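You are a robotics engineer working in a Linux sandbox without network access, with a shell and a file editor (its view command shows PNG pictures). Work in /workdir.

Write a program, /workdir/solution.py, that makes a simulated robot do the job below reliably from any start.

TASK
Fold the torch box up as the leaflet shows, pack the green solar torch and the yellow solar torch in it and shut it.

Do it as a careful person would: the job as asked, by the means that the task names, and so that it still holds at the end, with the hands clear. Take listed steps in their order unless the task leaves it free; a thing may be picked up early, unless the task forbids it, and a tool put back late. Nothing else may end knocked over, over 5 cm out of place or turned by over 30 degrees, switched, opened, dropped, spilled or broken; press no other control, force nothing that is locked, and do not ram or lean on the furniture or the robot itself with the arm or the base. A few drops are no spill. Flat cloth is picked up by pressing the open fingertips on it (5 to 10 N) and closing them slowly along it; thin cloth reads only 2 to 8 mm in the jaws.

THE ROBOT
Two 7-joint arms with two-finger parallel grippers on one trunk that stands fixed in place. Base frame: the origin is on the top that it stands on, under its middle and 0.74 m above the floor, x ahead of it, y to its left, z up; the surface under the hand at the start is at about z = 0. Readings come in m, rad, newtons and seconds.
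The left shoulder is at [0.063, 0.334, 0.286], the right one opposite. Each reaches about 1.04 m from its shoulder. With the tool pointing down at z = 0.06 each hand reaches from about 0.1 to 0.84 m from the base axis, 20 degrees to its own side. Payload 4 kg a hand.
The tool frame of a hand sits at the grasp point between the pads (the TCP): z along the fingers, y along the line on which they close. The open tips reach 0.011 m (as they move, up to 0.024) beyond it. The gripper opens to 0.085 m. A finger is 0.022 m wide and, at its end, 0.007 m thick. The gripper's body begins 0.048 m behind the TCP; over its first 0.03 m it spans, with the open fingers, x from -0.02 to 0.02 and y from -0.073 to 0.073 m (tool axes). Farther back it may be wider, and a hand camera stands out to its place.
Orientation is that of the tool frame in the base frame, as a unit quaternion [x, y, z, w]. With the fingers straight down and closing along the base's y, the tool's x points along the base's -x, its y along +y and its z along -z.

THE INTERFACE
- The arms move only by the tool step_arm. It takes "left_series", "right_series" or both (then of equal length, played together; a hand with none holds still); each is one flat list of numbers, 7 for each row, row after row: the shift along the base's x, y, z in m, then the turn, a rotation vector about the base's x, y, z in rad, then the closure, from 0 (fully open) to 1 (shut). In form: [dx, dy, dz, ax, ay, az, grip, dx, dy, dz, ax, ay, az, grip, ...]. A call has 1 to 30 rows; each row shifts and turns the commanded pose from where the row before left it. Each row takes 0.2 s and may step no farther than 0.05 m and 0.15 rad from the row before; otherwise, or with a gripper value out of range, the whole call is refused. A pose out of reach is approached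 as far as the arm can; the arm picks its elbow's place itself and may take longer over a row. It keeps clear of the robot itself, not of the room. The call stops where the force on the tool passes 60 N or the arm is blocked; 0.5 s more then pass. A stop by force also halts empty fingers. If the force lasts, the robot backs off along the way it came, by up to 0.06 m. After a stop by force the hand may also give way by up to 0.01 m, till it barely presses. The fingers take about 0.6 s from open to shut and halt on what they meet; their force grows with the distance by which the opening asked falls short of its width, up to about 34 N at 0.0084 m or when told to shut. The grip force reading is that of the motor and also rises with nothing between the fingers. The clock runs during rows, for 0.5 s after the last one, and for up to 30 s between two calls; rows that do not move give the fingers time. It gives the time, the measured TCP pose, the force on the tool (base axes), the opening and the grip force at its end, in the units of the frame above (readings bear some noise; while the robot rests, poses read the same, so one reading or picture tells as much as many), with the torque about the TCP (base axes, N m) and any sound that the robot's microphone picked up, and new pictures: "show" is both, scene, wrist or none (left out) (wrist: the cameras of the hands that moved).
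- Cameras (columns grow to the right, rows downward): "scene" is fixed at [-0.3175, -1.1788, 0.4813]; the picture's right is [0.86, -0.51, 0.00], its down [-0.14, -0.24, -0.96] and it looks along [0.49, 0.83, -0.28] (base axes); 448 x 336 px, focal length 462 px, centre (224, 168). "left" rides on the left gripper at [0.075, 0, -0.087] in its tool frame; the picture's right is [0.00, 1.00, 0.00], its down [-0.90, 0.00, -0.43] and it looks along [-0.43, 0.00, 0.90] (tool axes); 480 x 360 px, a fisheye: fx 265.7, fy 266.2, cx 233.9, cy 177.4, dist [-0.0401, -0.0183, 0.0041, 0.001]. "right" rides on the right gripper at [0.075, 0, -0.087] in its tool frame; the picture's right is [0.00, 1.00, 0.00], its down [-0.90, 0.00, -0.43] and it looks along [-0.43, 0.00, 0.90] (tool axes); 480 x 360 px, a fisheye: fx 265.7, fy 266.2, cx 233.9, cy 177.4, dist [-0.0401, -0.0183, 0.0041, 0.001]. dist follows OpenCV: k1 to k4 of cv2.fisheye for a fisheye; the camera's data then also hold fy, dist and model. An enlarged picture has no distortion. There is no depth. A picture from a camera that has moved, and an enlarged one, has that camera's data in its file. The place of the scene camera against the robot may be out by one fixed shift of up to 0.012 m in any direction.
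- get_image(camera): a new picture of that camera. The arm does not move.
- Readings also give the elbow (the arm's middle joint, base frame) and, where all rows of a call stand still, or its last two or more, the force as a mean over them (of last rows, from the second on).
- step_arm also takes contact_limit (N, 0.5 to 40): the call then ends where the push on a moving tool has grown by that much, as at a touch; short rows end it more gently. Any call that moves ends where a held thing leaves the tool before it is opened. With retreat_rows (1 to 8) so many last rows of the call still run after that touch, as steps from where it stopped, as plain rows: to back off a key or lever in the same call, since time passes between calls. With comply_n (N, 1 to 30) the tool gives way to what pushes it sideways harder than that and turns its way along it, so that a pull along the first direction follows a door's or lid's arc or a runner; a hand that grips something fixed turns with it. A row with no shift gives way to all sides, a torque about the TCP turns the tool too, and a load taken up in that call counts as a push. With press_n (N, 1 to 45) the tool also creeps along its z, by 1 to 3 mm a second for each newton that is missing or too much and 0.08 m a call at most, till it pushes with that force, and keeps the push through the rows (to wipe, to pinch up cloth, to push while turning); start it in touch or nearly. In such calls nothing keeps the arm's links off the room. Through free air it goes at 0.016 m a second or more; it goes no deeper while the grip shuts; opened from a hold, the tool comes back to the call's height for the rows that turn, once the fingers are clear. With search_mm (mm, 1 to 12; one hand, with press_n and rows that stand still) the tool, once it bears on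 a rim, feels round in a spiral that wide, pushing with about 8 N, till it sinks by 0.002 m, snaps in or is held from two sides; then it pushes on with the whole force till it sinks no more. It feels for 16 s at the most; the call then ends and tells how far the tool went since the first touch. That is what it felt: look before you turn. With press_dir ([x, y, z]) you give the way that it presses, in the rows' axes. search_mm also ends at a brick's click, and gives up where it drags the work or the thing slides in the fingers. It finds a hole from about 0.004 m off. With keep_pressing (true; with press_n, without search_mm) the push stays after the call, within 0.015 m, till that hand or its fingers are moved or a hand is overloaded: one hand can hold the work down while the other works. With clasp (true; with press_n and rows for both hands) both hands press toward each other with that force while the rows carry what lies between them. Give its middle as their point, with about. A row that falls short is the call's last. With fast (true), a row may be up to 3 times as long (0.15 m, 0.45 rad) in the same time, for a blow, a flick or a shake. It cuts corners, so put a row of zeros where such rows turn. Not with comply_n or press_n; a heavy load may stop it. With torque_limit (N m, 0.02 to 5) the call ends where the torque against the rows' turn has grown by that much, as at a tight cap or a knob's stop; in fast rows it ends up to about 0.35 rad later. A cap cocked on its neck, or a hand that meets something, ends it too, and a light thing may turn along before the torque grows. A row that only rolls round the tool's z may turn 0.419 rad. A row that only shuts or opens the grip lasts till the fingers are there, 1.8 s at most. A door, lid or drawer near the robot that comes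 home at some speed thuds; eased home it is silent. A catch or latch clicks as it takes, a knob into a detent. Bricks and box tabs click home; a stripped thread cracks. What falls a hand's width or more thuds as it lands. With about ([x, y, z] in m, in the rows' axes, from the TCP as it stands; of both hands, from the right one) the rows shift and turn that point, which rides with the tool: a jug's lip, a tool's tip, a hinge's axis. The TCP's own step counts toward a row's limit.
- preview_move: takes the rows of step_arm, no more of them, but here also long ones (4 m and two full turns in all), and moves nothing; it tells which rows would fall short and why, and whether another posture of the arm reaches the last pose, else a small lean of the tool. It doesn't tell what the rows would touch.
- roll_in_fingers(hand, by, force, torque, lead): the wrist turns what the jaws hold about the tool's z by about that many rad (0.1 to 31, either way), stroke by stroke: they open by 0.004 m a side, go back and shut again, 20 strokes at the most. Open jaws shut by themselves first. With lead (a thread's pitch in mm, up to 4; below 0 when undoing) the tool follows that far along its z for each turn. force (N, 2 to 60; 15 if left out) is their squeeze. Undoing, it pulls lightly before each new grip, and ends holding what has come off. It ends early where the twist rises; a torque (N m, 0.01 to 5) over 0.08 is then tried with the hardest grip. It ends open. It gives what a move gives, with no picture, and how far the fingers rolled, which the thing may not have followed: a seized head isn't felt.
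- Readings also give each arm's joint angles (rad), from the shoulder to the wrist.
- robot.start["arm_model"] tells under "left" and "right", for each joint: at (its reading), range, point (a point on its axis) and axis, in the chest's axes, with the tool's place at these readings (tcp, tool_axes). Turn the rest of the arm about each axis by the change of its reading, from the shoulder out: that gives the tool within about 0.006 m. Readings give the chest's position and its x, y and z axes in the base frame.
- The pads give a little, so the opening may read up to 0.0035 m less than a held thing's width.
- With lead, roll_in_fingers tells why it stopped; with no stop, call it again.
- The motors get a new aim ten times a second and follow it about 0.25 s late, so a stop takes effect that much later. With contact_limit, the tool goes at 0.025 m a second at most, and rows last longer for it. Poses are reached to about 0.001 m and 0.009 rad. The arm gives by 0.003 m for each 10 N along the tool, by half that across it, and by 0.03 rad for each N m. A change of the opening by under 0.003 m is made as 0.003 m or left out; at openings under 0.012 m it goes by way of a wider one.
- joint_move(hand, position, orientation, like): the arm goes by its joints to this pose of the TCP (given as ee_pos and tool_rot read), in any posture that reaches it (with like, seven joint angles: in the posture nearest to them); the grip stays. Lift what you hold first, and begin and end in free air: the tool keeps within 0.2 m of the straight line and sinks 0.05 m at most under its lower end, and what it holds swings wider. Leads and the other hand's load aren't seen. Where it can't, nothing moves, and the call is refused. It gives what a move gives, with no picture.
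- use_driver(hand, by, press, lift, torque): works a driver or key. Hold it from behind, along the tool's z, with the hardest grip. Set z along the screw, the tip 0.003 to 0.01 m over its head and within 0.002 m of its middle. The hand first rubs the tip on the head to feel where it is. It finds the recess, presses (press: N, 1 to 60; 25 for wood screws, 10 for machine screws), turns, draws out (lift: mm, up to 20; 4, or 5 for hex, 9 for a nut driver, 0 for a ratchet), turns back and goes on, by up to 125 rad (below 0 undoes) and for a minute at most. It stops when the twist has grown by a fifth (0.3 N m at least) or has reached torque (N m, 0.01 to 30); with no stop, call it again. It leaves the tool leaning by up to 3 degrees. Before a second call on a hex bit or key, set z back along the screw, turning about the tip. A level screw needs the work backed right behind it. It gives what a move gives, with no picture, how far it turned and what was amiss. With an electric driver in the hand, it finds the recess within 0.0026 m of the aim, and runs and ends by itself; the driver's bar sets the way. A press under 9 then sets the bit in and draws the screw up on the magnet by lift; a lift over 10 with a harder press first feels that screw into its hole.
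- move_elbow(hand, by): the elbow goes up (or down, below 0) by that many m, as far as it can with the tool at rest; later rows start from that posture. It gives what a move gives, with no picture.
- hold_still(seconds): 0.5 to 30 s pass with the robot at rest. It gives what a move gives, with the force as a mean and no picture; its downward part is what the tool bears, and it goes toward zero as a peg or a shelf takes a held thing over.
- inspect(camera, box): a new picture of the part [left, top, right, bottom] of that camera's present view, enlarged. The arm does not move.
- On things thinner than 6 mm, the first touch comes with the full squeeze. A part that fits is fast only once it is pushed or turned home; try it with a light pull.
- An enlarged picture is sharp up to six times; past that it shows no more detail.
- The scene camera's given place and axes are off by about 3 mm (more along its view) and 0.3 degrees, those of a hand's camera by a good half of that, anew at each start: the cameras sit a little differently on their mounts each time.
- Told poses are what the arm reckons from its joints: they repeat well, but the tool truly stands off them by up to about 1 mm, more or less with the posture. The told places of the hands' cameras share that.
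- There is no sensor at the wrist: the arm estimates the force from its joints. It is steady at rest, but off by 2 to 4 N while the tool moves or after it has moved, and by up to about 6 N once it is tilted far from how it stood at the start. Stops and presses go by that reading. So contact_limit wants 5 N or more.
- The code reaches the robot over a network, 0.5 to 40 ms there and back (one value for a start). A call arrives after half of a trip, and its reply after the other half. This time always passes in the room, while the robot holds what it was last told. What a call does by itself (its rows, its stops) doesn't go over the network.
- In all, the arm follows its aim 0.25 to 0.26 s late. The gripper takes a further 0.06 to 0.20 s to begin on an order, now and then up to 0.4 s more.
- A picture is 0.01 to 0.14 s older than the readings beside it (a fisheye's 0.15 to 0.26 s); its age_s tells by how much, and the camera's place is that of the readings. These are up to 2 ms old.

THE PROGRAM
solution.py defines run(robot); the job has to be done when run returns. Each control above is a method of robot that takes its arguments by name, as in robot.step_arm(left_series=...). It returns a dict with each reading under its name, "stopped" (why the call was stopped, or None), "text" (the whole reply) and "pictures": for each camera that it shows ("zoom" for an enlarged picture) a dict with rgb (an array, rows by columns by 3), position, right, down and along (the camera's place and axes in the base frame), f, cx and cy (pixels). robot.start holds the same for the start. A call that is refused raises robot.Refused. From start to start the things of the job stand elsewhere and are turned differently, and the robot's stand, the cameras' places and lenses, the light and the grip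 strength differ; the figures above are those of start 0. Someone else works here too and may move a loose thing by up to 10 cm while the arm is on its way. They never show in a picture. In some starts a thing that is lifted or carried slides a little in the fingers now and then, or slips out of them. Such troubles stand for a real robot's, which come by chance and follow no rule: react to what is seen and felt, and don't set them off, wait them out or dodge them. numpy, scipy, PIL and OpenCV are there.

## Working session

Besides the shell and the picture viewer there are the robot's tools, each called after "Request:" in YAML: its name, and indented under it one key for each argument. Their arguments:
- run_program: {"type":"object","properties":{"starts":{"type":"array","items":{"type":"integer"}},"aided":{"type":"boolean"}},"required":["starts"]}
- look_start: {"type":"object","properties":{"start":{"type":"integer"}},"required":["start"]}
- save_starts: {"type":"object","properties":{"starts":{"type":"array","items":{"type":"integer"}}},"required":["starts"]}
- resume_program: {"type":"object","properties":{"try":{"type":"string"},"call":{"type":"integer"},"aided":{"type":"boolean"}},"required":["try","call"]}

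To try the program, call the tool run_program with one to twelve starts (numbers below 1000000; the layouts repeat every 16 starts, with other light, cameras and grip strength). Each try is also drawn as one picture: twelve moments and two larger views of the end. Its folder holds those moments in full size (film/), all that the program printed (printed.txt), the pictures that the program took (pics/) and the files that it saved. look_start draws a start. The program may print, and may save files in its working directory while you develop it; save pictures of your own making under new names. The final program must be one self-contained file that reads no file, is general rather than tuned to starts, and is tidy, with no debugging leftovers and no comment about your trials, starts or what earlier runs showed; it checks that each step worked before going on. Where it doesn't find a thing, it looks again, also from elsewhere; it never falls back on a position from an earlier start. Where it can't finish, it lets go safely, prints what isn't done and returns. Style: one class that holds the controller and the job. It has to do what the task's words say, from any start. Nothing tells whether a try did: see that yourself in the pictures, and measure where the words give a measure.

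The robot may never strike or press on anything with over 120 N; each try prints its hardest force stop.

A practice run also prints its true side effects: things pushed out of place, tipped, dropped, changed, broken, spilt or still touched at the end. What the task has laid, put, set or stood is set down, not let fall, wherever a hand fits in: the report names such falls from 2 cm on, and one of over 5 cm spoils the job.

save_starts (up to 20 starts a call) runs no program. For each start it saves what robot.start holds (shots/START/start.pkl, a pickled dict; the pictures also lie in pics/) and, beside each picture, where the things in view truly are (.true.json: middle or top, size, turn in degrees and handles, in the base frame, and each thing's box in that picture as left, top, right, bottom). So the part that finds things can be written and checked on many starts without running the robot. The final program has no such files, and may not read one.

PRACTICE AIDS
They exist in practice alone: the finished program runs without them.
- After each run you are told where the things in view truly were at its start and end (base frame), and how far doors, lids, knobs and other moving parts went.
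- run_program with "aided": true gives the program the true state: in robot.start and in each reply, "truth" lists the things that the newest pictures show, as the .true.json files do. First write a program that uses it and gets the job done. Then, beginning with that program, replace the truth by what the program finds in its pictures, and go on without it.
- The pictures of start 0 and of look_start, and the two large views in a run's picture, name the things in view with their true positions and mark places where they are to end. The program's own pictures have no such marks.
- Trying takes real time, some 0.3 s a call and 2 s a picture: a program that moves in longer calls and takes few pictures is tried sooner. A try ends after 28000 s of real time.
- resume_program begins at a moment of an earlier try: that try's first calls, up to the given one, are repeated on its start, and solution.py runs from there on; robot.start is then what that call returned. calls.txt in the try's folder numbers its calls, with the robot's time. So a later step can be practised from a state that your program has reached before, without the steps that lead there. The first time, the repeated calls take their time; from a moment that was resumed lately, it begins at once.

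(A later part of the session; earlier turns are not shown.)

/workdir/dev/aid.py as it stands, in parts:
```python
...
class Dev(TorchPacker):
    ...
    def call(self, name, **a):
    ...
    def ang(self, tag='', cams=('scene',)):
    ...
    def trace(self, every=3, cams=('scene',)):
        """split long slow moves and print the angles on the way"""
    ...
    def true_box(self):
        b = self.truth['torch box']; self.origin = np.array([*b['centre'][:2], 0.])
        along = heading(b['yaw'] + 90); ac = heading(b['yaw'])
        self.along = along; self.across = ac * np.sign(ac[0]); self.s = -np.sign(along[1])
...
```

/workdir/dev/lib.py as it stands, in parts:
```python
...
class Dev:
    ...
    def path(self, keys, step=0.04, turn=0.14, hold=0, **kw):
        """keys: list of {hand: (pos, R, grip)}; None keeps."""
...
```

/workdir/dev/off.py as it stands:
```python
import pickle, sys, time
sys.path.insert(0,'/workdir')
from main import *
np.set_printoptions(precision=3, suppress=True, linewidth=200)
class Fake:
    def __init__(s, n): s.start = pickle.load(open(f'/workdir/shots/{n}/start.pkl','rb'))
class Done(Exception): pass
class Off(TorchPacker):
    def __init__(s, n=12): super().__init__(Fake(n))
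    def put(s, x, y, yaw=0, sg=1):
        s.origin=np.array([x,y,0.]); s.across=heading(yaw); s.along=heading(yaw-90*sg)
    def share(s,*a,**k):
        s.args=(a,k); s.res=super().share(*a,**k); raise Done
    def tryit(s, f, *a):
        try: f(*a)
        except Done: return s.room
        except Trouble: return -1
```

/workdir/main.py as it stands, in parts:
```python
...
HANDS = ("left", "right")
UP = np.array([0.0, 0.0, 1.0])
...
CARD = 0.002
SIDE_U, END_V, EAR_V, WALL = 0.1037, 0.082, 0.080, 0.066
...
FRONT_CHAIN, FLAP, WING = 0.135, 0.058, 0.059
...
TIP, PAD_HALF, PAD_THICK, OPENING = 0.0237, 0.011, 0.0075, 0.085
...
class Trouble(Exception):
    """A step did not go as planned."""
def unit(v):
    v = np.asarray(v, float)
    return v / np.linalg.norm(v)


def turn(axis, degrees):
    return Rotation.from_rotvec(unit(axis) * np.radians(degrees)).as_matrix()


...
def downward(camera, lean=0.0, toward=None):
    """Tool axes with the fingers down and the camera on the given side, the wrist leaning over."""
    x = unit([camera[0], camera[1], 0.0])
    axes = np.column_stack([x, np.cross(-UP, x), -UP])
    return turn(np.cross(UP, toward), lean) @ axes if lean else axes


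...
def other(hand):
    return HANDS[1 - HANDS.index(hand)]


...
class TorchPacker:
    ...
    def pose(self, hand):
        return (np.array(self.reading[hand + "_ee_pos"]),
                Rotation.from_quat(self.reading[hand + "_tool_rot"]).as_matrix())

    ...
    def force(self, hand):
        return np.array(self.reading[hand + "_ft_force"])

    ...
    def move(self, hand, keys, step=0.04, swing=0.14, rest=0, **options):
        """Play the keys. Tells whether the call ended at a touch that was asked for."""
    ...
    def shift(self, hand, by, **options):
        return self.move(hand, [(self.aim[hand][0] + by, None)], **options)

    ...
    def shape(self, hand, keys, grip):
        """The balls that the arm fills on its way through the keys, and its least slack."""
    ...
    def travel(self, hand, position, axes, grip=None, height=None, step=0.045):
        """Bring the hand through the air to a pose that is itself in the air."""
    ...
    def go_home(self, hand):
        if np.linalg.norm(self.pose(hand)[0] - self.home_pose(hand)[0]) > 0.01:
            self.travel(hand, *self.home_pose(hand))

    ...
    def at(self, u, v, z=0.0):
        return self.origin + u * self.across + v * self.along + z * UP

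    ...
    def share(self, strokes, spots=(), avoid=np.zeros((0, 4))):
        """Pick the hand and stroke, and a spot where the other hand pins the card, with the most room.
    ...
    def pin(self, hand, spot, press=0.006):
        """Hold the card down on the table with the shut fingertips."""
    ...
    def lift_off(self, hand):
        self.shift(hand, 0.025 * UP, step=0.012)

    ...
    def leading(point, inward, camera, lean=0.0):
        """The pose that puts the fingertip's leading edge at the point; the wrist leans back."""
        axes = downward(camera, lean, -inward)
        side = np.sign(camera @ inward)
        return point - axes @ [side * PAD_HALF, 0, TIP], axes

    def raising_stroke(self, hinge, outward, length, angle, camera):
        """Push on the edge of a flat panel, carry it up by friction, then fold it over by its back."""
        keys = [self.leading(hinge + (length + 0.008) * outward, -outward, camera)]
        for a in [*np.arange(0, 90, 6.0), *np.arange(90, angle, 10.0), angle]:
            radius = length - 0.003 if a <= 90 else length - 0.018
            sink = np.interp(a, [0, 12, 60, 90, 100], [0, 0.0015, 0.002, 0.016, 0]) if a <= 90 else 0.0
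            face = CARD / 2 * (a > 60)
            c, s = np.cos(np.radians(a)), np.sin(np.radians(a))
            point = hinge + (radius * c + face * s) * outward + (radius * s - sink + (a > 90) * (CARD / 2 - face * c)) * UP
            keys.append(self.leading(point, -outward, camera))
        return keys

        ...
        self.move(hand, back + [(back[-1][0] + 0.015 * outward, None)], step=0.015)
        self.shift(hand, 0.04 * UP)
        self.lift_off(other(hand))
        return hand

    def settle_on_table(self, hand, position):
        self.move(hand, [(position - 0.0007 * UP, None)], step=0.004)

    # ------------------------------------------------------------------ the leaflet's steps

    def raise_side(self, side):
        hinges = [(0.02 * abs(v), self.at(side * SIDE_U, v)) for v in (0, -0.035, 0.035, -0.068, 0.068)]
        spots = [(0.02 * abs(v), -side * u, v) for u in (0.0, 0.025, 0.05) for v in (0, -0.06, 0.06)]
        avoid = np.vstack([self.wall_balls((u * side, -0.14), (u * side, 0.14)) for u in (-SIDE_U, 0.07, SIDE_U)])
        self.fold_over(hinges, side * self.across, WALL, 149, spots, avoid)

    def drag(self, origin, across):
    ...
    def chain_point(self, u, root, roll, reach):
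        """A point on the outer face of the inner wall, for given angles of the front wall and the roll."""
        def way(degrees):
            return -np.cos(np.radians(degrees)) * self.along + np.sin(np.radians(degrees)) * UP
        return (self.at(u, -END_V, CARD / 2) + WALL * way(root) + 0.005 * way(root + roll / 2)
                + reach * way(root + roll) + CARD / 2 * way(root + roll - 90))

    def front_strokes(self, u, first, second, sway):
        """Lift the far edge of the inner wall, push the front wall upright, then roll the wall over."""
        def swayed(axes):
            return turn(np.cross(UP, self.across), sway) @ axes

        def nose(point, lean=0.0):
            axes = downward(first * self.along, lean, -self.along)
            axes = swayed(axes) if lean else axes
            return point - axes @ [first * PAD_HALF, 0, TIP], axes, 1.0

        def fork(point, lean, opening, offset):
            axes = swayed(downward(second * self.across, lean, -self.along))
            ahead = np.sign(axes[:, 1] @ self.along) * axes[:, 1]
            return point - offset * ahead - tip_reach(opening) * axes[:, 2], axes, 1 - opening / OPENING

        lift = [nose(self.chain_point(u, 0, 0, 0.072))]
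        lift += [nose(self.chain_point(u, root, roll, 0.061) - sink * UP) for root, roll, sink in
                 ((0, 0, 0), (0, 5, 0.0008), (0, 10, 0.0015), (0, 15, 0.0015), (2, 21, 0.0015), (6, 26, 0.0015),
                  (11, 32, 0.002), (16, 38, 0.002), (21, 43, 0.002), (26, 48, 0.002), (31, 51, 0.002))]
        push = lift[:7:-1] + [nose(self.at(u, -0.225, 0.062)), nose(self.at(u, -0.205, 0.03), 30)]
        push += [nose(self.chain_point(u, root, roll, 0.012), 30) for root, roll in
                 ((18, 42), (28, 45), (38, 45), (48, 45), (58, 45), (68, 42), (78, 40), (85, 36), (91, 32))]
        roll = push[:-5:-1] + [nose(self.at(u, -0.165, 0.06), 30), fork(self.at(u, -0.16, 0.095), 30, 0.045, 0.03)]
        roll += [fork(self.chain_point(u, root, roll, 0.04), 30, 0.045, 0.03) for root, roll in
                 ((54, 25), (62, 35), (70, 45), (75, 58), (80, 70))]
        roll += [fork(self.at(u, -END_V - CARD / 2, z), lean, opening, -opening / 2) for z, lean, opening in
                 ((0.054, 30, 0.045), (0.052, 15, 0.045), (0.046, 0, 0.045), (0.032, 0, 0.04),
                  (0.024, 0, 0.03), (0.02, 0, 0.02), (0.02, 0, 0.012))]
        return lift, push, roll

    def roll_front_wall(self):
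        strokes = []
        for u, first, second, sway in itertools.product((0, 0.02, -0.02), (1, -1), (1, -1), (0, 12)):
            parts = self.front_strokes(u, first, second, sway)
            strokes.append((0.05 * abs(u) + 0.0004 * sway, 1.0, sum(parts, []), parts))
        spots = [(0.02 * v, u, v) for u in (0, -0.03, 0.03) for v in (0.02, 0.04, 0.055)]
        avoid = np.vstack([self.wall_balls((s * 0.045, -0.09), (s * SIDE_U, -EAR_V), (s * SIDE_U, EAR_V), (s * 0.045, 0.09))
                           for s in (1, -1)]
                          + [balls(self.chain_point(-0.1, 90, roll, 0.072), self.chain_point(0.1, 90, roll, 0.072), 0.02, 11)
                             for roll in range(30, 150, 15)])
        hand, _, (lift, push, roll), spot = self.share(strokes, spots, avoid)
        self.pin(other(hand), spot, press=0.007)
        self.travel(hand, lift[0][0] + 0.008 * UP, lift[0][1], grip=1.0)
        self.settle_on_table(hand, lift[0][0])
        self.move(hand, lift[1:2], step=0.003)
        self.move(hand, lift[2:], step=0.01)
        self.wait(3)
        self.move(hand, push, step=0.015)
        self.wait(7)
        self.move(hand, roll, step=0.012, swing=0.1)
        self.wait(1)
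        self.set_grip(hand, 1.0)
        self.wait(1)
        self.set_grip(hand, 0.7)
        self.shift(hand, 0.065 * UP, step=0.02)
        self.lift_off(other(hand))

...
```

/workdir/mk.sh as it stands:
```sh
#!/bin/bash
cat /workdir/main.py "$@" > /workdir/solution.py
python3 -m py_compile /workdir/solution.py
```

Request:
resume_program:
  try: "runs/015_start12"
  call: 48
  aided: true

```text
start 12: the program ran to its end; ended at 340 s after 104 calls; force stops 0; side effects: none; picture: runs/020_start12/film.png
truly, at the start (base frame, m): torch box middle [0.244, -0.089, 0.001], turned 166.0 degrees; green solar torch middle [0.254, -0.553, 0.024], turned 120.0 degrees; torch box inside top [0.244, -0.091, 0.002], turned 166.0 degrees; yellow solar torch middle [0.245, 0.199, 0.024], turned 86.0 degrees; torch box left front ear middle [0.403, -0.016, 0.001], turned to -0.0 degrees (shut 90.0, open 0.0); torch box left side middle [0.377, -0.122, 0.001], turned to -0.0 degrees (shut 90.0, open 0.0); torch box front wall middle [0.272, 0.023, 0.001], turned to -0.0 degrees (shut 90.0, open 0.0); torch box wall top middle [0.28, 0.057, 0.001], turned to -0.0 degrees (shut 90.0, open 0.0); solar lid middle [0.167, -0.95, 0.005], turned 90.0 degrees; torch box inner wall middle [0.288, 0.091, 0.001], turned to -0.0 degrees (shut 90.0, open 0.0); torch box left back ear middle [0.351, -0.228, 0.001], turned to 0.0 degrees (shut 90.0, open 0.0); torch box back wall middle [0.217, -0.201, 0.001], turned to -0.0 degrees (shut 90.0, open 0.0); mirror cone middle [0.037, -0.95, 0.009], turned 90.0 degrees; torch box right front ear middle [0.138, 0.049, 0.001], turned to -0.0 degrees (shut 90.0, open 0.0); torch box right side middle [0.112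, -0.057, 0.001], turned to -0.0 degrees (shut 90.0, open 0.0); torch box left lid wing middle [0.312, -0.344, 0.001], turned to 0.0 degrees (shut 90.0, open 0.0)
truly, at the end (base frame, m): torch box middle [0.256, -0.079, 0.001], turned 180.0 degrees; green solar torch middle [0.254, -0.553, 0.024], turned 120.0 degrees; torch box inside top [0.256, -0.08, 0.002], turned 180.0 degrees; yellow solar torch middle [0.193, -0.7, 0.024], turned 90.0 degrees; torch box left lid wing middle [0.381, -0.31, 0.001], turned to 0.1 degrees (shut 90.0, open 0.0); torch box lid middle [0.256, -0.306, 0.001], turned to -0.1 degrees (shut 90.0, open 0.0); torch box left back ear middle [0.332, -0.161, 0.035], turned to 85.4 degrees (shut 90.0, open 0.0); torch box lid flap middle [0.255, -0.413, 0.001], turned to 0.1 degrees (shut 90.0, open 0.0); torch box back wall middle [0.256, -0.194, 0.001], turned to 0.1 degrees (shut 90.0, open 0.0); torch box right back ear middle [0.18, -0.161, 0.035], turned to 85.3 degrees (shut 90.0, open 0.0); torch box right lid wing middle [0.13, -0.31, 0.001], turned to 0.5 degrees (shut 90.0, open 0.0); torch box left side middle [0.361, -0.079, 0.034], turned to 87.1 degrees (shut 90.0, open 0.0); torch box inner wall middle [0.256, 0.105, 0.015], turned to 2.0 degrees (shut 90.0, open 0.0); torch box wall top middle [0.256, 0.071, 0.005], turned to 11.8 degrees (shut 90.0, open 0.0); torch box right side middle [0.151, -0.079, 0.034], turned to 87.6 degrees (shut 90.0, open 0.0); torch box left front ear middle [0.332, 0.003, 0.035], turned to 85.5 degrees (shut 90.0, open 0.0)
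truly, parts that move: torch box left front ear turns from 90 (shut) to 0 (open) degrees: -0 at the start, -6.9 to 145.4 on the way, 85.5 at the end; torch box left side turns from 90 (shut) to 0 (open) degrees: -0 at the start, -0 to 90.1 on the way, 87.1 at the end; torch box front wall turns from 90 (shut) to 0 (open) degrees: -0 at the start, -0 to 21 on the way, 3.1 at the end; torch box wall top turns from 90 (shut) to 0 (open) degrees: -0 at the start, -0 to 37.8 on the way, 11.8 at the end; torch box inner wall turns from 90 (shut) to 0 (open) degrees: -0 at the start, -0 to 17.1 on the way, 2 at the end; torch box left back ear turns from 90 (shut) to 0 (open) degrees: 0 at the start, -6.9 to 145.2 on the way, 85.4 at the end; torch box back wall turns from 90 (shut) to 0 (open) degrees: -0 at the start, -0.3 to 0.2 on the way, 0.1 at the end; torch box right front ear turns from 90 (shut) to 0 (open) degrees: -0 at the start, -8.7 to 146.6 on the way, 86.4 at the end
#59 ear: lbe=86 lfe=-7 ls=87 rbe=-9 rfe=-9 rs=86 box=(0.259, 0.065, 177.0, 0) | t=154 room 0.094 elb 0.07 F 3
#70 ear: ls=86 rbe=85 rs=87 box=(0.257, 0.072, -180.0, 0) | t=186 room 0.025 elb 0.11 F 4
#80 ear: lfe=86 ls=87 box=(0.26, 0.066, -177.0, 0) | t=216 room 0.078 elb 0.06 F 2
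#91 ear: lbe=85 rfe=86 rs=88 box=(0.259, 0.061, -179.0, 0) | t=248 room 0.026 elb 0.09 F 3
#100 dragged: box=(0.256, -0.079, 180.0, 0) | t=267 room 0.118 elb 0.01 F 3
#108     3 F=[2. 9. 2.] w=0.0: fw=2 iw=4 wt=4 
#110     6 F=[1. 4. 1.] w=0.0: fw=7 iw=16 wt=21 
#112     9 F=[0. 2. 2.] w=0.0: fw=21 iw=17 wt=38 
#114     12 F=[2. 0. 1.] w=0.0: fw=3 iw=2 wt=12 
#116   held:  
#118     3 F=[ 1. -1.  2.] w=0.0:  
#120     6 F=[1. 0. 1.] w=0.0:  
#122     9 F=[1. 1. 1.] w=0.0:  
#124     12 F=[2. 1. 1.] w=0.0:  
#126     15 F=[0. 1. 1.] w=0.0:  
#128   held:  
#130     3 F=[ 1. -0.  2.] w=0.0:  
#132     6 F=[-0.  1.  1.] w=45.1:  
#134     9 F=[ 1. -0.  0.] w=45.1:  
#136     12 F=[0. 1. 0.] w=45.1:  
#138     15 F=[1. 0. 3.] w=40.0:  
#140     18 F=[1. 0. 1.] w=11.5:  
#142   held:  
#145   held:  
#149 rolled:  | t=331 room 0.019 elb 0.16 F 18
#152 end:  | t=340 room 0.019 elb 0.00 F 2
```

```bash
cd /workdir && python3 - <<'E'
s=open('main.py').read()
a=s.index("        lift = [nose(self.chain_point(u, 0, 0, 0.072))]"); b=s.index("        roll += [fork(self.at(u, -END_V")
s=s[:a]+'''        lift = [nose(self.chain_point(u, 0, 0, 0.072))]
        lift += [nose(self.chain_point(u, root, roll, 0.061), lean, under) for root, roll, lean, under in
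                 ((0, 0, 0, 0), (0, 5, 0, 0.0008), (1, 10, 8, 0.0015), (3, 15, 20, 0.002), (6, 20, 30, 0.003),
                  (10, 24, 30, 0.008), (15, 26, 30, 0.014), (20, 28, 30, 0.02), (27, 30, 30, 0.024))]
        lift += [nose(self.chain_point(u, root, 30, 0.037), 30) for root in (35, 45, 55, 65, 75, 85, 90)]
        roll = [fork(self.chain_point(u, 90, roll, 0.037), 30, opening, opening / 2 + PAD_THICK)
                for roll, opening in ((30, 0), (35, 0.02), (45, 0.045), (58, 0.045), (70, 0.045))]
'''+s[b:]
s=s.replace('''        def nose(point, lean=0.0):
            axes = downward(first * self.along, lean, -self.along)
            axes = swayed(axes) if lean else axes
            return point - axes @ [first * PAD_HALF, 0, TIP], axes, 1.0''','''        def nose(point, lean=0.0, under=0.0):
            axes = downward(first * self.along, lean, -self.along)
            axes = swayed(axes) if under > 0.005 or point[2] > 0.06 else axes
            return point - axes @ [first * PAD_HALF, 0, TIP - under], axes, 1.0''')
s=s.replace("return lift, push, roll","return lift, roll").replace("(lift, push, roll), spot","(lift, roll), spot")
s=s.replace('''        self.wait(3)
        self.move(hand, push, step=0.015)
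        self.wait(7)
''','''        self.wait(3)
''')
s=s.replace("self.move(hand, lift[2:], step=0.01)","self.move(hand, lift[2:], step=0.008, swing=0.07)")
open('main.py','w').write(s)
E
cat > dev/t3.py <<'E'
def run(robot):
    j = Dev(robot, 100); j.true_box(); j.table_end = 0.39
    w = j.wait
    def wait(s): w(s); j.ang('  held')
    j.wait = wait; j.trace(2)
    j.roll_front_wall(); j.ang('rolled')
    for h in HANDS: j.go_home(h)
    j.ang('end')
E
./mk.sh dev/aid.py dev/t3.py; cat > /tmp/a.py <<'E'
import sys; sys.path.insert(0,'/workdir/dev')
from off import *
j=Off(); j.put(0.256,-0.079); print(j.tryit(j.roll_front_wall), j.res[0], j.res[3])
E
python3 /tmp/a.py
```

```text
Traceback (most recent call last):
  File "/tmp/a.py", line 3, in <module>
    j=Off(); j.put(0.256,-0.079); print(j.tryit(j.roll_front_wall), j.res[0], j.res[3])
                                                                    ^^^^^
AttributeError: 'Off' object has no attribute 'res'
```

Request:
resume_program:
  try: "runs/020_start12"
  call: 100
  aided: true

```text
start 12: the program crashed; ended at 267 s after 0 calls; force stops 0; side effects: none; picture: runs/021_start12/film.png
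truly, at the start (base frame, m): torch box middle [0.244, -0.089, 0.001], turned 166.0 degrees; green solar torch middle [0.254, -0.553, 0.024], turned 120.0 degrees; torch box inside top [0.244, -0.091, 0.002], turned 166.0 degrees; yellow solar torch middle [0.245, 0.199, 0.024], turned 86.0 degrees; torch box left front ear middle [0.403, -0.016, 0.001], turned to -0.0 degrees (shut 90.0, open 0.0); torch box left side middle [0.377, -0.122, 0.001], turned to -0.0 degrees (shut 90.0, open 0.0); torch box front wall middle [0.272, 0.023, 0.001], turned to -0.0 degrees (shut 90.0, open 0.0); torch box wall top middle [0.28, 0.057, 0.001], turned to -0.0 degrees (shut 90.0, open 0.0); solar lid middle [0.167, -0.95, 0.005], turned 90.0 degrees; torch box inner wall middle [0.288, 0.091, 0.001], turned to -0.0 degrees (shut 90.0, open 0.0); torch box left back ear middle [0.351, -0.228, 0.001], turned to 0.0 degrees (shut 90.0, open 0.0); torch box back wall middle [0.217, -0.201, 0.001], turned to -0.0 degrees (shut 90.0, open 0.0); mirror cone middle [0.037, -0.95, 0.009], turned 90.0 degrees; torch box right front ear middle [0.138, 0.049, 0.001], turned to -0.0 degrees (shut 90.0, open 0.0); torch box right side middle [0.112, -0.057, 0.001], turned to -0.0 degrees (shut 90.0, open 0.0); torch box left lid wing middle [0.312, -0.344, 0.001], turned to 0.0 degrees (shut 90.0, open 0.0)
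truly, at the end (base frame, m): torch box middle [0.256, -0.079, 0.001], turned 180.0 degrees; green solar torch middle [0.254, -0.553, 0.024], turned 120.0 degrees; torch box inside top [0.256, -0.08, 0.002], turned 180.0 degrees; yellow solar torch middle [0.193, -0.7, 0.024], turned 90.0 degrees; torch box left side middle [0.361, -0.08, 0.034], turned to 87.2 degrees (shut 90.0, open 0.0); torch box left back ear middle [0.332, -0.162, 0.035], turned to 85.4 degrees (shut 90.0, open 0.0); torch box left front ear middle [0.332, 0.002, 0.035], turned to 85.6 degrees (shut 90.0, open 0.0); torch box back wall middle [0.256, -0.194, 0.001], turned to 0.0 degrees (shut 90.0, open 0.0); torch box front wall middle [0.256, 0.036, 0.001], turned to 0.2 degrees (shut 90.0, open 0.0); torch box right front ear middle [0.181, 0.002, 0.035], turned to 86.4 degrees (shut 90.0, open 0.0); torch box right back ear middle [0.18, -0.161, 0.035], turned to 85.3 degrees (shut 90.0, open 0.0); torch box wall top middle [0.256, 0.071, 0.001], turned to -0.0 degrees (shut 90.0, open 0.0); torch box right side middle [0.151, -0.079, 0.034], turned to 87.6 degrees (shut 90.0, open 0.0); torch box inner wall middle [0.257, 0.106, 0.001], turned to -0.0 degrees (shut 90.0, open 0.0); torch box left lid wing middle [0.381, -0.31, 0.001], turned to 0.1 degrees (shut 90.0, open 0.0); torch box lid middle [0.256, -0.306, 0.001], turned to -0.0 degrees (shut 90.0, open 0.0)
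truly, parts that move: torch box left front ear turns from 90 (shut) to 0 (open) degrees: -0 at the start, -6.9 to 145.4 on the way, 85.6 at the end; torch box left side turns from 90 (shut) to 0 (open) degrees: -0 at the start, -0 to 90.1 on the way, 87.2 at the end; torch box front wall turns from 90 (shut) to 0 (open) degrees: -0 at the start, -0 to 0.2 on the way, 0.2 at the end; torch box wall top turns from 90 (shut) to 0 (open) degrees: -0 at the start, -0 to -0 on the way, -0 at the end; torch box inner wall turns from 90 (shut) to 0 (open) degrees: -0 at the start, -0 to -0 on the way, -0 at the end; torch box left back ear turns from 90 (shut) to 0 (open) degrees: 0 at the start, -6.9 to 145.2 on the way, 85.4 at the end; torch box back wall turns from 90 (shut) to 0 (open) degrees: -0 at the start, -0.3 to 0.2 on the way, 0 at the end; torch box right front ear turns from 90 (shut) to 0 (open) degrees: -0 at the start, -8.7 to 146.6 on the way, 86.4 at the end
Traceback (most recent call last):
  File "solution.py", line 594, in run
    j.roll_front_wall(); j.ang('rolled')
    ~~~~~~~~~~~~~~~~~^^
  File "solution.py", line 492, in roll_front_wall
    hand, _, (lift, roll), spot = self.share(strokes, spots, avoid)
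                                  ~~~~~~~~~~^^^^^^^^^^^^^^^^^^^^^^^
  File "solution.py", line 337, in share
    raise Trouble("the hands cannot reach the work together")
<run_path>.Trouble: the hands cannot reach the work together
```

```bash
cd /workdir && cat > /tmp/a.py <<'E'
import sys; sys.path.insert(0,'/workdir/dev')
from off import *
j=Off(); j.put(0.256,-0.079); j.tryit(j.roll_front_wall)
(strokes,spots,avoid),_=j.args
for c,g,keys,parts in strokes[:16]:
    print(round(c,4),[np.array([j.shape('left',[k],1.0)[1] for k in p[::3]]) for p in parts], round(j.shape('left',keys,1.0)[1],3))
E
python3 /tmp/a.py
```

```text
0.0 [array([ 0.023,  0.003, -0.04 , -0.027, -0.001,  0.031]), array([0.038, 0.027, 0.097, 0.141])] -0.043
0.0048 [array([0.023, 0.003, 0.015, 0.022, 0.047, 0.073]), array([0.08 , 0.069, 0.138, 0.129])] -0.043
0.0 [array([ 0.023,  0.003, -0.04 , -0.027, -0.001,  0.031]), array([0.038, 0.027, 0.064, 0.076])] -0.043
0.0048 [array([0.023, 0.003, 0.015, 0.022, 0.047, 0.073]), array([0.036, 0.035, 0.052, 0.062])] -0.043
0.0 [array([ 0.023,  0.003, -0.04 , -0.027, -0.001,  0.031]), array([0.038, 0.027, 0.097, 0.141])] -0.043
0.0048 [array([0.023, 0.003, 0.015, 0.022, 0.047, 0.066]), array([0.08 , 0.069, 0.138, 0.129])] -0.043
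0.0 [array([ 0.023,  0.003, -0.04 , -0.027, -0.001,  0.031]), array([0.038, 0.027, 0.064, 0.076])] -1.0
0.0048 [array([0.023, 0.003, 0.015, 0.022, 0.047, 0.066]), array([0.036, 0.035, 0.052, 0.062])] -1.0
0.001 [array([ 0.038,  0.02 , -0.021, -0.009,  0.016,  0.045]), array([0.052, 0.042, 0.109, 0.147])] -0.023
0.0058 [array([0.038, 0.02 , 0.034, 0.041, 0.065, 0.09 ]), array([0.096, 0.085, 0.14 , 0.126])] -0.023
0.001 [array([ 0.038,  0.02 , -0.021, -0.009,  0.016,  0.045]), array([0.038, 0.037, 0.059, 0.071])] -0.023
0.0058 [array([0.038, 0.02 , 0.034, 0.041, 0.065, 0.09 ]), array([0.033, 0.032, 0.048, 0.058])] -0.023
0.001 [array([ 0.038,  0.02 , -0.021, -0.009,  0.016,  0.045]), array([0.052, 0.042, 0.109, 0.147])] -0.023
0.0058 [array([0.038, 0.02 , 0.034, 0.041, 0.065, 0.069]), array([0.096, 0.085, 0.14 , 0.126])] -0.023
0.001 [array([ 0.038,  0.02 , -0.021, -0.009,  0.016,  0.045]), array([0.038, 0.037, 0.059, 0.071])] -1.0
0.0058 [array([0.038, 0.02 , 0.034, 0.041, 0.065, 0.069]), array([0.033, 0.032, 0.048, 0.058])] -1.0
```

```bash
cd /workdir && python3 - <<'E'
s=open('main.py').read()
s=s.replace('''        def swayed(axes):
            return turn(np.cross(UP, self.across), sway) @ axes
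''','''        def swayed(axes, part=1.0):
            return turn(np.cross(UP, self.across), sway * part) @ axes
''')
s=s.replace('''            axes = downward(first * self.along, lean, -self.along)
            axes = swayed(axes) if under > 0.005 or point[2] > 0.06 else axes
''','''            axes = swayed(downward(first * self.along, lean, -self.along), (lean / 30) ** 2)
''')
open('main.py','w').write(s)
E
./mk.sh dev/aid.py dev/t3.py; cat > /tmp/a.py <<'E'
import sys; sys.path.insert(0,'/workdir/dev')
from off import *
j=Off(); j.put(0.256,-0.079); print(j.tryit(j.roll_front_wall), j.res[0], j.res[3])
E
python3 /tmp/a.py
```

```text
0.019668252435489746 left (array([ 0.256, -0.134,  0.026]), array([[-0., -1., -0.],
       [-1.,  0., -0.],
       [ 0.,  0., -1.]]))
```

Request:
resume_program:
  try: "runs/020_start12"
  call: 100
  aided: true

```text
start 12: the program ran to its end; ended at 328 s after 48 calls; force stops 0; side effects: none; picture: runs/022_start12/film.png
truly, at the start (base frame, m): torch box middle [0.244, -0.089, 0.001], turned 166.0 degrees; green solar torch middle [0.254, -0.553, 0.024], turned 120.0 degrees; torch box inside top [0.244, -0.091, 0.002], turned 166.0 degrees; yellow solar torch middle [0.245, 0.199, 0.024], turned 86.0 degrees; torch box left front ear middle [0.403, -0.016, 0.001], turned to -0.0 degrees (shut 90.0, open 0.0); torch box left side middle [0.377, -0.122, 0.001], turned to -0.0 degrees (shut 90.0, open 0.0); torch box front wall middle [0.272, 0.023, 0.001], turned to -0.0 degrees (shut 90.0, open 0.0); torch box wall top middle [0.28, 0.057, 0.001], turned to -0.0 degrees (shut 90.0, open 0.0); solar lid middle [0.167, -0.95, 0.005], turned 90.0 degrees; torch box inner wall middle [0.288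, 0.091, 0.001], turned to -0.0 degrees (shut 90.0, open 0.0); torch box left back ear middle [0.351, -0.228, 0.001], turned to 0.0 degrees (shut 90.0, open 0.0); torch box back wall middle [0.217, -0.201, 0.001], turned to -0.0 degrees (shut 90.0, open 0.0); mirror cone middle [0.037, -0.95, 0.009], turned 90.0 degrees; torch box right front ear middle [0.138, 0.049, 0.001], turned to -0.0 degrees (shut 90.0, open 0.0); torch box right side middle [0.112, -0.057, 0.001], turned to -0.0 degrees (shut 90.0, open 0.0); torch box left lid wing middle [0.312, -0.344, 0.001], turned to 0.0 degrees (shut 90.0, open 0.0)
truly, at the end (base frame, m): torch box middle [0.256, -0.079, 0.001], turned 180.0 degrees; green solar torch middle [0.254, -0.553, 0.024], turned 120.0 degrees; torch box inside top [0.256, -0.081, 0.002], turned 180.0 degrees; yellow solar torch middle [0.193, -0.7, 0.024], turned 90.0 degrees; torch box left lid wing middle [0.382, -0.31, 0.001], turned to 0.1 degrees (shut 90.0, open 0.0); torch box lid middle [0.256, -0.306, 0.001], turned to -0.1 degrees (shut 90.0, open 0.0); torch box left back ear middle [0.332, -0.161, 0.035], turned to 85.4 degrees (shut 90.0, open 0.0); torch box lid flap middle [0.256, -0.413, 0.001], turned to 0.1 degrees (shut 90.0, open 0.0); torch box back wall middle [0.256, -0.195, 0.001], turned to 0.1 degrees (shut 90.0, open 0.0); torch box right back ear middle [0.181, -0.161, 0.035], turned to 85.3 degrees (shut 90.0, open 0.0); torch box right lid wing middle [0.13, -0.31, 0.001], turned to 0.5 degrees (shut 90.0, open 0.0); torch box inner wall middle [0.256, 0.098, 0.03], turned to 34.7 degrees (shut 90.0, open 0.0); torch box left side middle [0.361, -0.079, 0.034], turned to 87.1 degrees (shut 90.0, open 0.0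); torch box wall top middle [0.256, 0.071, 0.008], turned to -0.8 degrees (shut 90.0, open 0.0); torch box right side middle [0.151, -0.079, 0.034], turned to 87.6 degrees (shut 90.0, open 0.0); torch box front wall middle [0.256, 0.036, 0.005], turned to 6.3 degrees (shut 90.0, open 0.0)
truly, parts that move: torch box left front ear turns from 90 (shut) to 0 (open) degrees: -0 at the start, -0 to 85.6 on the way, 85.5 at the end; torch box left side turns from 90 (shut) to 0 (open) degrees: -0 at the start, -0 to 87.2 on the way, 87.1 at the end; torch box front wall turns from 90 (shut) to 0 (open) degrees: -0 at the start, -0.1 to 17.9 on the way, 6.3 at the end; torch box wall top turns from 90 (shut) to 0 (open) degrees: -0 at the start, -0.8 to 14.6 on the way, -0.8 at the end; torch box inner wall turns from 90 (shut) to 0 (open) degrees: -0 at the start, -0 to 67.7 on the way, 34.7 at the end; torch box left back ear turns from 90 (shut) to 0 (open) degrees: 0 at the start, 0 to 85.4 on the way, 85.4 at the end; torch box back wall turns from 90 (shut) to 0 (open) degrees: -0 at the start, -0 to 0.1 on the way, 0.1 at the end; torch box right front ear turns from 90 (shut) to 0 (open) degrees: -0 at the start, -0 to 86.4 on the way, 86.4 at the end
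#108     2 F=[ 2.  8. -0.] w=0.0: iw=5 lbe=85 lfe=86 ls=87 rbe=85 rfe=86 rs=88 wt=5 box=(0.256, -0.079, 180.0, 0) 
#110     4 F=[3. 8. 4.] w=0.0: iw=15 wt=15 box=(0.256, -0.08, 180.0, 0) 
#112     6 F=[ 4. 10. 10.] w=0.0: iw=40 wt=11 
#114     8 F=[1. 2. 1.] w=0.0: fw=1 iw=66 wt=12 
#116     10 F=[1. 1. 2.] w=0.0: fw=18 iw=68 
#118     12 F=[1. 0. 0.] w=0.0: fw=6 iw=35 wt=-1 
#120     14 F=[1. 1. 1.] w=0.0:  
#122     16 F=[ 1.  1. -0.] w=0.0:  
#124   held:  
#126     2 F=[0. 0. 1.] w=19.8: box=(0.256, -0.079, 180.0, 0) 
#128     4 F=[1. 0. 1.] w=44.8:  
#130     6 F=[1. 1. 1.] w=44.8:  
#132     8 F=[2. 1. 2.] w=44.8:  
#134     10 F=[ 1. -0.  3.] w=29.4:  
#136     12 F=[ 2. -0.  2.] w=11.5:  
#138   held:  
#141   held:  
#145 rolled:  | t=320 room 0.020 elb 0.17 F 18
#148 end:  | t=328 room 0.020 elb 0.00 F 2
```

```bash
cd /workdir && cat > dev/t4.py <<'E'
def run(robot):
    j = Dev(robot, 104); j.true_box(); j.table_end = 0.39
    hand = 'left'
    def rel(tag):
        j.call('get_image', camera='scene'); T = j.truth
        a, w, i = (np.radians(T[n]['now']) for n in ('front wall', 'wall top', 'inner wall'))
        e = lambda t: np.array([np.cos(t), np.sin(t)])
        edge = np.array([0.082, 0.001]) + 0.066 * e(a) + 0.005 * e(a + w) + 0.064 * e(a + w + i)
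        p, R = j.pose(hand); f = np.sign(R[:, 0] @ j.along); c = p + R @ [f * PAD_HALF, 0, TIP] - j.origin
        d = np.array([-c @ j.along, c[2]]) - edge
        print(tag, np.degrees([a, w, i]).round(1), 'tip along/normal mm', (1000 * np.array([d @ e(a + w + i), d @ e(a + w + i + np.pi / 2)])).round(1), 'lag', (1000 * (p - j.aim[hand][0])).round(1), 'F', j.force(hand).round(1))
    p, R = j.pose(hand); print(p, R, j.pose('right')[0], j.force('right'))
    first = np.sign(R[:, 0] @ j.along); u = round((p - j.origin) @ j.across, 2)
    lift, roll = j.front_strokes(u, first, 1, 12)
    for dz in (0.001, 0, -0.001, -0.002, -0.003, -0.0015):
        j.move(hand, [(lift[0][0] + dz * UP, lift[0][1])], step=0.004, rest=2); rel('dz %.4f' % dz)
    j.move(hand, [(lift[1][0] - 0.0015 * UP, lift[1][1])], step=0.003); rel('pushed')
    for k in lift[2:10]:
        j.move(hand, [k], step=0.008, swing=0.07); rel('key')
E
./mk.sh dev/aid.py dev/t4.py; sed -n 100,108p runs/022_start12/calls.txt
```

```text
100 266.7 s get_image
101 272.7 s step_arm
102 278.0 s step_arm
103 279.4 s step_arm
104 283.2 s step_arm
105 284.4 s step_arm
106 285.7 s step_arm
107 287.0 s step_arm
108 287.0 s get_image
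```

Request:
resume_program:
  try: "runs/022_start12"
  call: 104
  aided: true

```text
start 12: the program ran to its end; ended at 300 s after 30 calls; force stops 0; side effects: twin box is still touched; twin box inner is still touched; picture: runs/023_start12/film.png
truly, at the start (base frame, m): torch box middle [0.244, -0.089, 0.001], turned 166.0 degrees; green solar torch middle [0.254, -0.553, 0.024], turned 120.0 degrees; torch box inside top [0.244, -0.091, 0.002], turned 166.0 degrees; yellow solar torch middle [0.245, 0.199, 0.024], turned 86.0 degrees; torch box left front ear middle [0.403, -0.016, 0.001], turned to -0.0 degrees (shut 90.0, open 0.0); torch box left side middle [0.377, -0.122, 0.001], turned to -0.0 degrees (shut 90.0, open 0.0); torch box front wall middle [0.272, 0.023, 0.001], turned to -0.0 degrees (shut 90.0, open 0.0); torch box wall top middle [0.28, 0.057, 0.001], turned to -0.0 degrees (shut 90.0, open 0.0); solar lid middle [0.167, -0.95, 0.005], turned 90.0 degrees; torch box inner wall middle [0.288, 0.091, 0.001], turned to -0.0 degrees (shut 90.0, open 0.0); torch box left back ear middle [0.351, -0.228, 0.001], turned to 0.0 degrees (shut 90.0, open 0.0); torch box back wall middle [0.217, -0.201, 0.001], turned to -0.0 degrees (shut 90.0, open 0.0); mirror cone middle [0.037, -0.95, 0.009], turned 90.0 degrees; torch box right front ear middle [0.138, 0.049, 0.001], turned to -0.0 degrees (shut 90.0, open 0.0); torch box right side middle [0.112, -0.057, 0.001], turned to -0.0 degrees (shut 90.0, open 0.0); torch box left lid wing middle [0.312, -0.344, 0.001], turned to 0.0 degrees (shut 90.0, open 0.0)
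truly, at the end (base frame, m): torch box middle [0.256, -0.079, 0.001], turned 180.0 degrees; green solar torch middle [0.254, -0.553, 0.024], turned 120.0 degrees; torch box inside top [0.256, -0.081, 0.002], turned 180.0 degrees; yellow solar torch middle [0.193, -0.7, 0.024], turned 90.0 degrees; torch box inner wall middle [0.256, 0.081, 0.066], turned to 8.5 degrees (shut 90.0, open 0.0); torch box wall top middle [0.256, 0.059, 0.039], turned to 9.1 degrees (shut 90.0, open 0.0); torch box back wall middle [0.256, -0.195, 0.001], turned to 0.1 degrees (shut 90.0, open 0.0); torch box right back ear middle [0.181, -0.162, 0.035], turned to 85.3 degrees (shut 90.0, open 0.0); torch box left back ear middle [0.332, -0.162, 0.035], turned to 85.4 degrees (shut 90.0, open 0.0); torch box front wall middle [0.256, 0.03, 0.019], turned to 33.6 degrees (shut 90.0, open 0.0); torch box right side middle [0.151, -0.079, 0.034], turned to 87.6 degrees (shut 90.0, open 0.0); torch box left side middle [0.361, -0.08, 0.034], turned to 87.2 degrees (shut 90.0, open 0.0); torch box left front ear middle [0.332, 0.002, 0.035], turned to 85.6 degrees (shut 90.0, open 0.0); torch box right front ear middle [0.181, 0.002, 0.035], turned to 86.4 degrees (shut 90.0, open 0.0); torch box lid middle [0.256, -0.306, 0.001], turned to -0.1 degrees (shut 90.0, open 0.0); torch box right lid wing middle [0.13, -0.31, 0.001], turned to 0.5 degrees (shut 90.0, open 0.0)
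truly, parts that move: torch box left front ear turns from 90 (shut) to 0 (open) degrees: -0 at the start, -0 to 85.6 on the way, 85.6 at the end; torch box left side turns from 90 (shut) to 0 (open) degrees: -0 at the start, -0 to 87.2 on the way, 87.2 at the end; torch box front wall turns from 90 (shut) to 0 (open) degrees: -0 at the start, -0 to 33.6 on the way, 33.6 at the end; torch box wall top turns from 90 (shut) to 0 (open) degrees: -0 at the start, -0 to 10.2 on the way, 9.1 at the end; torch box inner wall turns from 90 (shut) to 0 (open) degrees: -0 at the start, -0 to 9.6 on the way, 8.5 at the end; torch box left back ear turns from 90 (shut) to 0 (open) degrees: 0 at the start, 0 to 85.4 on the way, 85.4 at the end; torch box back wall turns from 90 (shut) to 0 (open) degrees: -0 at the start, -0 to 0.1 on the way, 0.1 at the end; torch box right front ear turns from 90 (shut) to 0 (open) degrees: -0 at the start, -0 to 86.4 on the way, 86.4 at the end
[0.2752 0.1574 0.0325] [[-0.0028 -1.     -0.0014]
 [-1.      0.0028 -0.0042]
 [ 0.0042  0.0014 -1.    ]] [ 0.2552 -0.1333  0.0253] [-2.3 -0.6 18. ]
dz 0.0010 [ 0.2 -0.  -0. ] tip along/normal mm [ 7.7 -0.4] lag [ 0.3 -0.2  0.1] F [ 0.2 -0.5  0.9]
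dz 0.0000 [ 0.2 -0.  -0. ] tip along/normal mm [ 7.6 -0.9] lag [ 0.4 -0.3  0.5] F [ 0.5 -1.1  2.2]
dz -0.0010 [ 0.2 -0.  -0. ] tip along/normal mm [ 7.5 -1.1] lag [ 0.4 -0.4  1.4] F [ 0.  -0.8  7. ]
dz -0.0020 [ 0.2 -0.  -0. ] tip along/normal mm [ 7.5 -1.1] lag [ 0.4 -0.4  2.4] F [-0.2 -0.5 10. ]
dz -0.0030 [ 0.2 -0.  -0. ] tip along/normal mm [ 7.5 -1.1] lag [ 0.4 -0.4  3.4] F [-0.5 -0.3 12.8]
dz -0.0015 [ 0.2 -0.  -0. ] tip along/normal mm [ 7.5 -1.1] lag [ 0.4 -0.4  1.9] F [ 0.  -0.7  7.1]
pushed [ 0.1 -0.  -0. ] tip along/normal mm [ 0.1 -0.8] lag [0.2 3.  2. ] F [2.3 9.1 7.8]
key [1.4 0.2 0.1] tip along/normal mm [-0.1 -0.7] lag [ 0.3  2.9 -0.7] F [3.2 7.  0.1]
key [1.5 3.1 3.1] tip along/normal mm [-0.4 -0.7] lag [-0.1  3.1 -0.8] F [2.9 7.7 2.6]
key [4.  8.  7.8] tip along/normal mm [-4.4 -6.1] lag [-0.4  0.3 -0.2] F [0.5 3.  0.1]
key [10.7  7.1  6.6] tip along/normal mm [-7.7 -6.5] lag [-0.2 -0.7 -0.5] F [ 0.5  0.7 -0.5]
key [13.9  9.6  9. ] tip along/normal mm [-12.3  -7.3] lag [-0.5 -0.6 -0.3] F [1.8 2.1 0.3]
key [19.1 10.2  9.6] tip along/normal mm [-18.5  -7.9] lag [ 0.3 -0.8 -0.3] F [ 0.4  2.8 -0.3]
key [25.5  9.6  9. ] tip along/normal mm [-24.9  -8. ] lag [ 0.1 -0.5 -0.3] F [1.8 1.1 0.2]
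key [33.6  9.1  8.5] tip along/normal mm [-30.1  -5.3] lag [-0.1 -0.6 -0.6] F [0.1 1.6 1.2]
```

```bash
cd /workdir
python3 - <<'E'
s=open('main.py').read()
a=s.index("    def raising_stroke("); b=s.index("    # ------------------------------------------------------------------ the leaflet's steps")
s=s[:a]+'''    def prying_stroke(self, hinge, outward, length, camera):
        """Push on the edge of a flat panel, carry it a little way up by friction and let it go."""
        def key(degrees, radius):
            way = np.cos(np.radians(degrees)) * outward + np.sin(np.radians(degrees)) * UP
            return (*self.leading(hinge + radius * way - 0.0015 * UP, -outward, camera), 1.0)

        return ([key(0, length + 0.008)] + [key(a, length - 0.003) for a in np.linspace(0, 38, 9)]
                + [key(38, length + 0.012), key(14, length + 0.012)])

    def pry_up(self, hand, keys):
        """Play a prying stroke, fitted to where the finger feels the edge. Returns the edge's offset."""
        inward = unit(keys[1][0] - keys[0][0])
        self.travel(hand, keys[0][0] + 0.01 * UP, keys[0][1], grip=1.0)
        self.move(hand, keys[:1], step=0.004)
        for extra in (-0.002, 0.0, 0.002, 0.004, 0.006):
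            self.move(hand, [(keys[1][0] + extra * inward, None)], step=0.003)
            lag = (self.aim[hand][0] - self.pose(hand)[0]) @ inward
            if lag > 0.0021:
                break
        else:
            raise Trouble("the finger does not feel the edge of the card")
        offset = (extra + 0.003 - lag) * inward
        self.move(hand, [(p + offset, axes) for p, axes, _ in keys[1:-2]], step=0.008)
        self.wait(3)
        self.move(hand, [(p + offset, axes) for p, axes, _ in keys[-2:]], step=0.015)
        return offset

    def folding_stroke(self, hinge, outward, length, angle, camera):
        """Come under the lifted edge, walk the panel upright, then fold it over by its back."""
        keys = [self.leading(hinge + (length + 0.01) * outward + 0.003 * UP, -outward, camera)]
        for a in [*np.arange(16, 90, 7.0), *np.arange(90, angle, 10.0), angle]:
            c, s = np.cos(np.radians(a)), np.sin(np.radians(a))
            if a < 90:
                point = hinge + (length * c + CARD / 2 * s - 0.001) * outward + (length * s - 0.015) * UP
            else:
                radius = length - 0.016
                point = hinge + (radius * c + CARD / 2 * s) * outward + (radius * s + CARD / 2 * (1 - c)) * UP
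            keys.append(self.leading(point, -outward, camera))
        return [(*key, 1.0) for key in keys]

    def fold_over(self, hinges, outward, length, angle, spots, avoid=np.zeros((0, 4))):
        """Crease a panel that lies flat on the table so far that it springs back to upright."""
        strokes = []
        for (cost, hinge), side in itertools.product(hinges, (1, -1)):
            pry = self.prying_stroke(hinge, outward, length, side * outward)
            fold = self.folding_stroke(hinge, outward, length, angle, side * outward)
            strokes.append((cost, 1.0, pry + fold, (pry, fold)))
        hand, _, (pry, fold), spot = self.share(strokes, spots, avoid)
        self.pin(other(hand), spot)
        offset = self.pry_up(hand, pry)
        fold = [(p + offset, axes) for p, axes, _ in fold]
        self.move(hand, fold, step=0.01)
        self.wait(7)
        back = fold[:-int((angle - 90) / 10) - 3:-1]
        self.move(hand, back + [(back[-1][0] + 0.015 * outward, None)], step=0.015)
        self.shift(hand, 0.04 * UP)
        self.lift_off(other(hand))
        return hand

'''+s[b:]
a=s.index("        lift = [nose(self.chain_point(u, 0, 0, 0.072))]"); b=s.index("        roll = [fork(self.chain_point(u, 90")
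s=s[:a]+'''        pry = self.prying_stroke(self.at(u, -END_V), -self.along, FRONT_CHAIN, first * self.along)
        lift = [nose(self.at(u, -END_V - FRONT_CHAIN - 0.01, 0.01))]
        lift += [nose(self.chain_point(u, root, roll, 0.063), lean, under) for root, roll, lean, under in
                 ((9, 12, 10, 0.022), (12, 16, 22, 0.024), (16, 20, 30, 0.026), (22, 22, 30, 0.028), (29, 24, 30, 0.028))]
        lift += [nose(self.chain_point(u, root, 26, 0.037), 30) for root in (37, 45, 55, 65, 75, 85, 90)]
'''+s[b:]
s=s.replace("return lift, roll","return pry, lift, roll").replace("(lift, roll), spot","(pry, lift, roll), spot")
a=s.index("        self.travel(hand, lift[0][0] + 0.008"); b=s.index("        self.wait(3)\n        self.move(hand, roll")
s=s[:a]+'''        offset = self.pry_up(hand, pry)
        lift, roll = ([(p + offset, axes, grip) for p, axes, grip in part] for part in (lift, roll))
        self.move(hand, lift, step=0.008, swing=0.07)
'''+s[b:]
s=s.replace("        self.wait(3)\n        self.move(hand, roll","        self.wait(3)\n        self.move(hand, roll")
open('main.py','w').write(s)
E
./mk.sh dev/aid.py dev/t3.py; python3 /tmp/a.py; sed -n '/def front_strokes/,/the torches/p' main.py
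```

```text
0.019668252435489746 left (array([ 0.256, -0.134,  0.026]), array([[-0., -1., -0.],
       [-1.,  0., -0.],
       [ 0.,  0., -1.]]))
    def front_strokes(self, u, first, second, sway):
        """Lift the far edge of the inner wall, push the front wall upright, then roll the wall over."""
        def swayed(axes, part=1.0):
            return turn(np.cross(UP, self.across), sway * part) @ axes

        def nose(point, lean=0.0, under=0.0):
            axes = swayed(downward(first * self.along, lean, -self.along), (lean / 30) ** 2)
            return point - axes @ [first * PAD_HALF, 0, TIP - under], axes, 1.0

        def fork(point, lean, opening, offset):
            axes = swayed(downward(second * self.across, lean, -self.along))
            ahead = np.sign(axes[:, 1] @ self.along) * axes[:, 1]
            return point - offset * ahead - tip_reach(opening) * axes[:, 2], axes, 1 - opening / OPENING

        pry = self.prying_stroke(self.at(u, -END_V), -self.along, FRONT_CHAIN, first * self.along)
        lift = [nose(self.at(u, -END_V - FRONT_CHAIN - 0.01, 0.01))]
        lift += [nose(self.chain_point(u, root, roll, 0.063), lean, under) for root, roll, lean, under in
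                 ((9, 12, 10, 0.022), (12, 16, 22, 0.024), (16, 20, 30, 0.026), (22, 22, 30, 0.028), (29, 24, 30, 0.028))]
        lift += [nose(self.chain_point(u, root, 26, 0.037), 30) for root in (37, 45, 55, 65, 75, 85, 90)]
        roll = [fork(self.chain_point(u, 90, roll, 0.037), 30, opening, opening / 2 + PAD_THICK)
                for roll, opening in ((30, 0), (35, 0.02), (45, 0.045), (58, 0.045), (70, 0.045))]
        roll += [fork(self.at(u, -END_V - CARD / 2, z), lean, opening, -opening / 2) for z, lean, opening in
                 ((0.054, 30, 0.045), (0.052, 15, 0.045), (0.046, 0, 0.045), (0.032, 0, 0.04),
                  (0.024, 0, 0.03), (0.02, 0, 0.02), (0.02, 0, 0.012))]
        return pry, lift, roll

    def roll_front_wall(self):
        strokes = []
        for u, first, second, sway in itertools.product((0, 0.02, -0.02), (1, -1), (1, -1), (0, 12)):
            parts = self.front_strokes(u, first, second, sway)
            strokes.append((0.05 * abs(u) + 0.0004 * sway, 1.0, sum(parts, []), parts))
        spots = [(0.02 * v, u, v) for u in (0, -0.03, 0.03) for v in (0.02, 0.04, 0.055)]
        avoid = np.vstack([self.wall_balls((s * 0.045, -0.09), (s * SIDE_U, -EAR_V), (s * SIDE_U, EAR_V), (s * 0.045, 0.09))
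                           for s in (1, -1)]
                          + [balls(self.chain_point(-0.1, 90, roll, 0.072), self.chain_point(0.1, 90, roll, 0.072), 0.02, 11)
                             for roll in range(30, 150, 15)])
        hand, _, (pry, lift, roll), spot = self.share(strokes, spots, avoid)
        self.pin(other(hand), spot, press=0.007)
        offset = self.pry_up(hand, pry)
        lift, roll = ([(p + offset, axes, grip) for p, axes, grip in part] for part in (lift, roll))
        self.move(hand, lift, step=0.008, swing=0.07)
        self.wait(3)
        self.move(hand, roll, step=0.012, swing=0.1)
        self.wait(1)
        self.set_grip(hand, 1.0)
        self.wait(1)
        self.set_grip(hand, 0.7)
        self.shift(hand, 0.065 * UP, step=0.02)
        self.lift_off(other(hand))

    # ------------------------------------------------------------------ the torches
```

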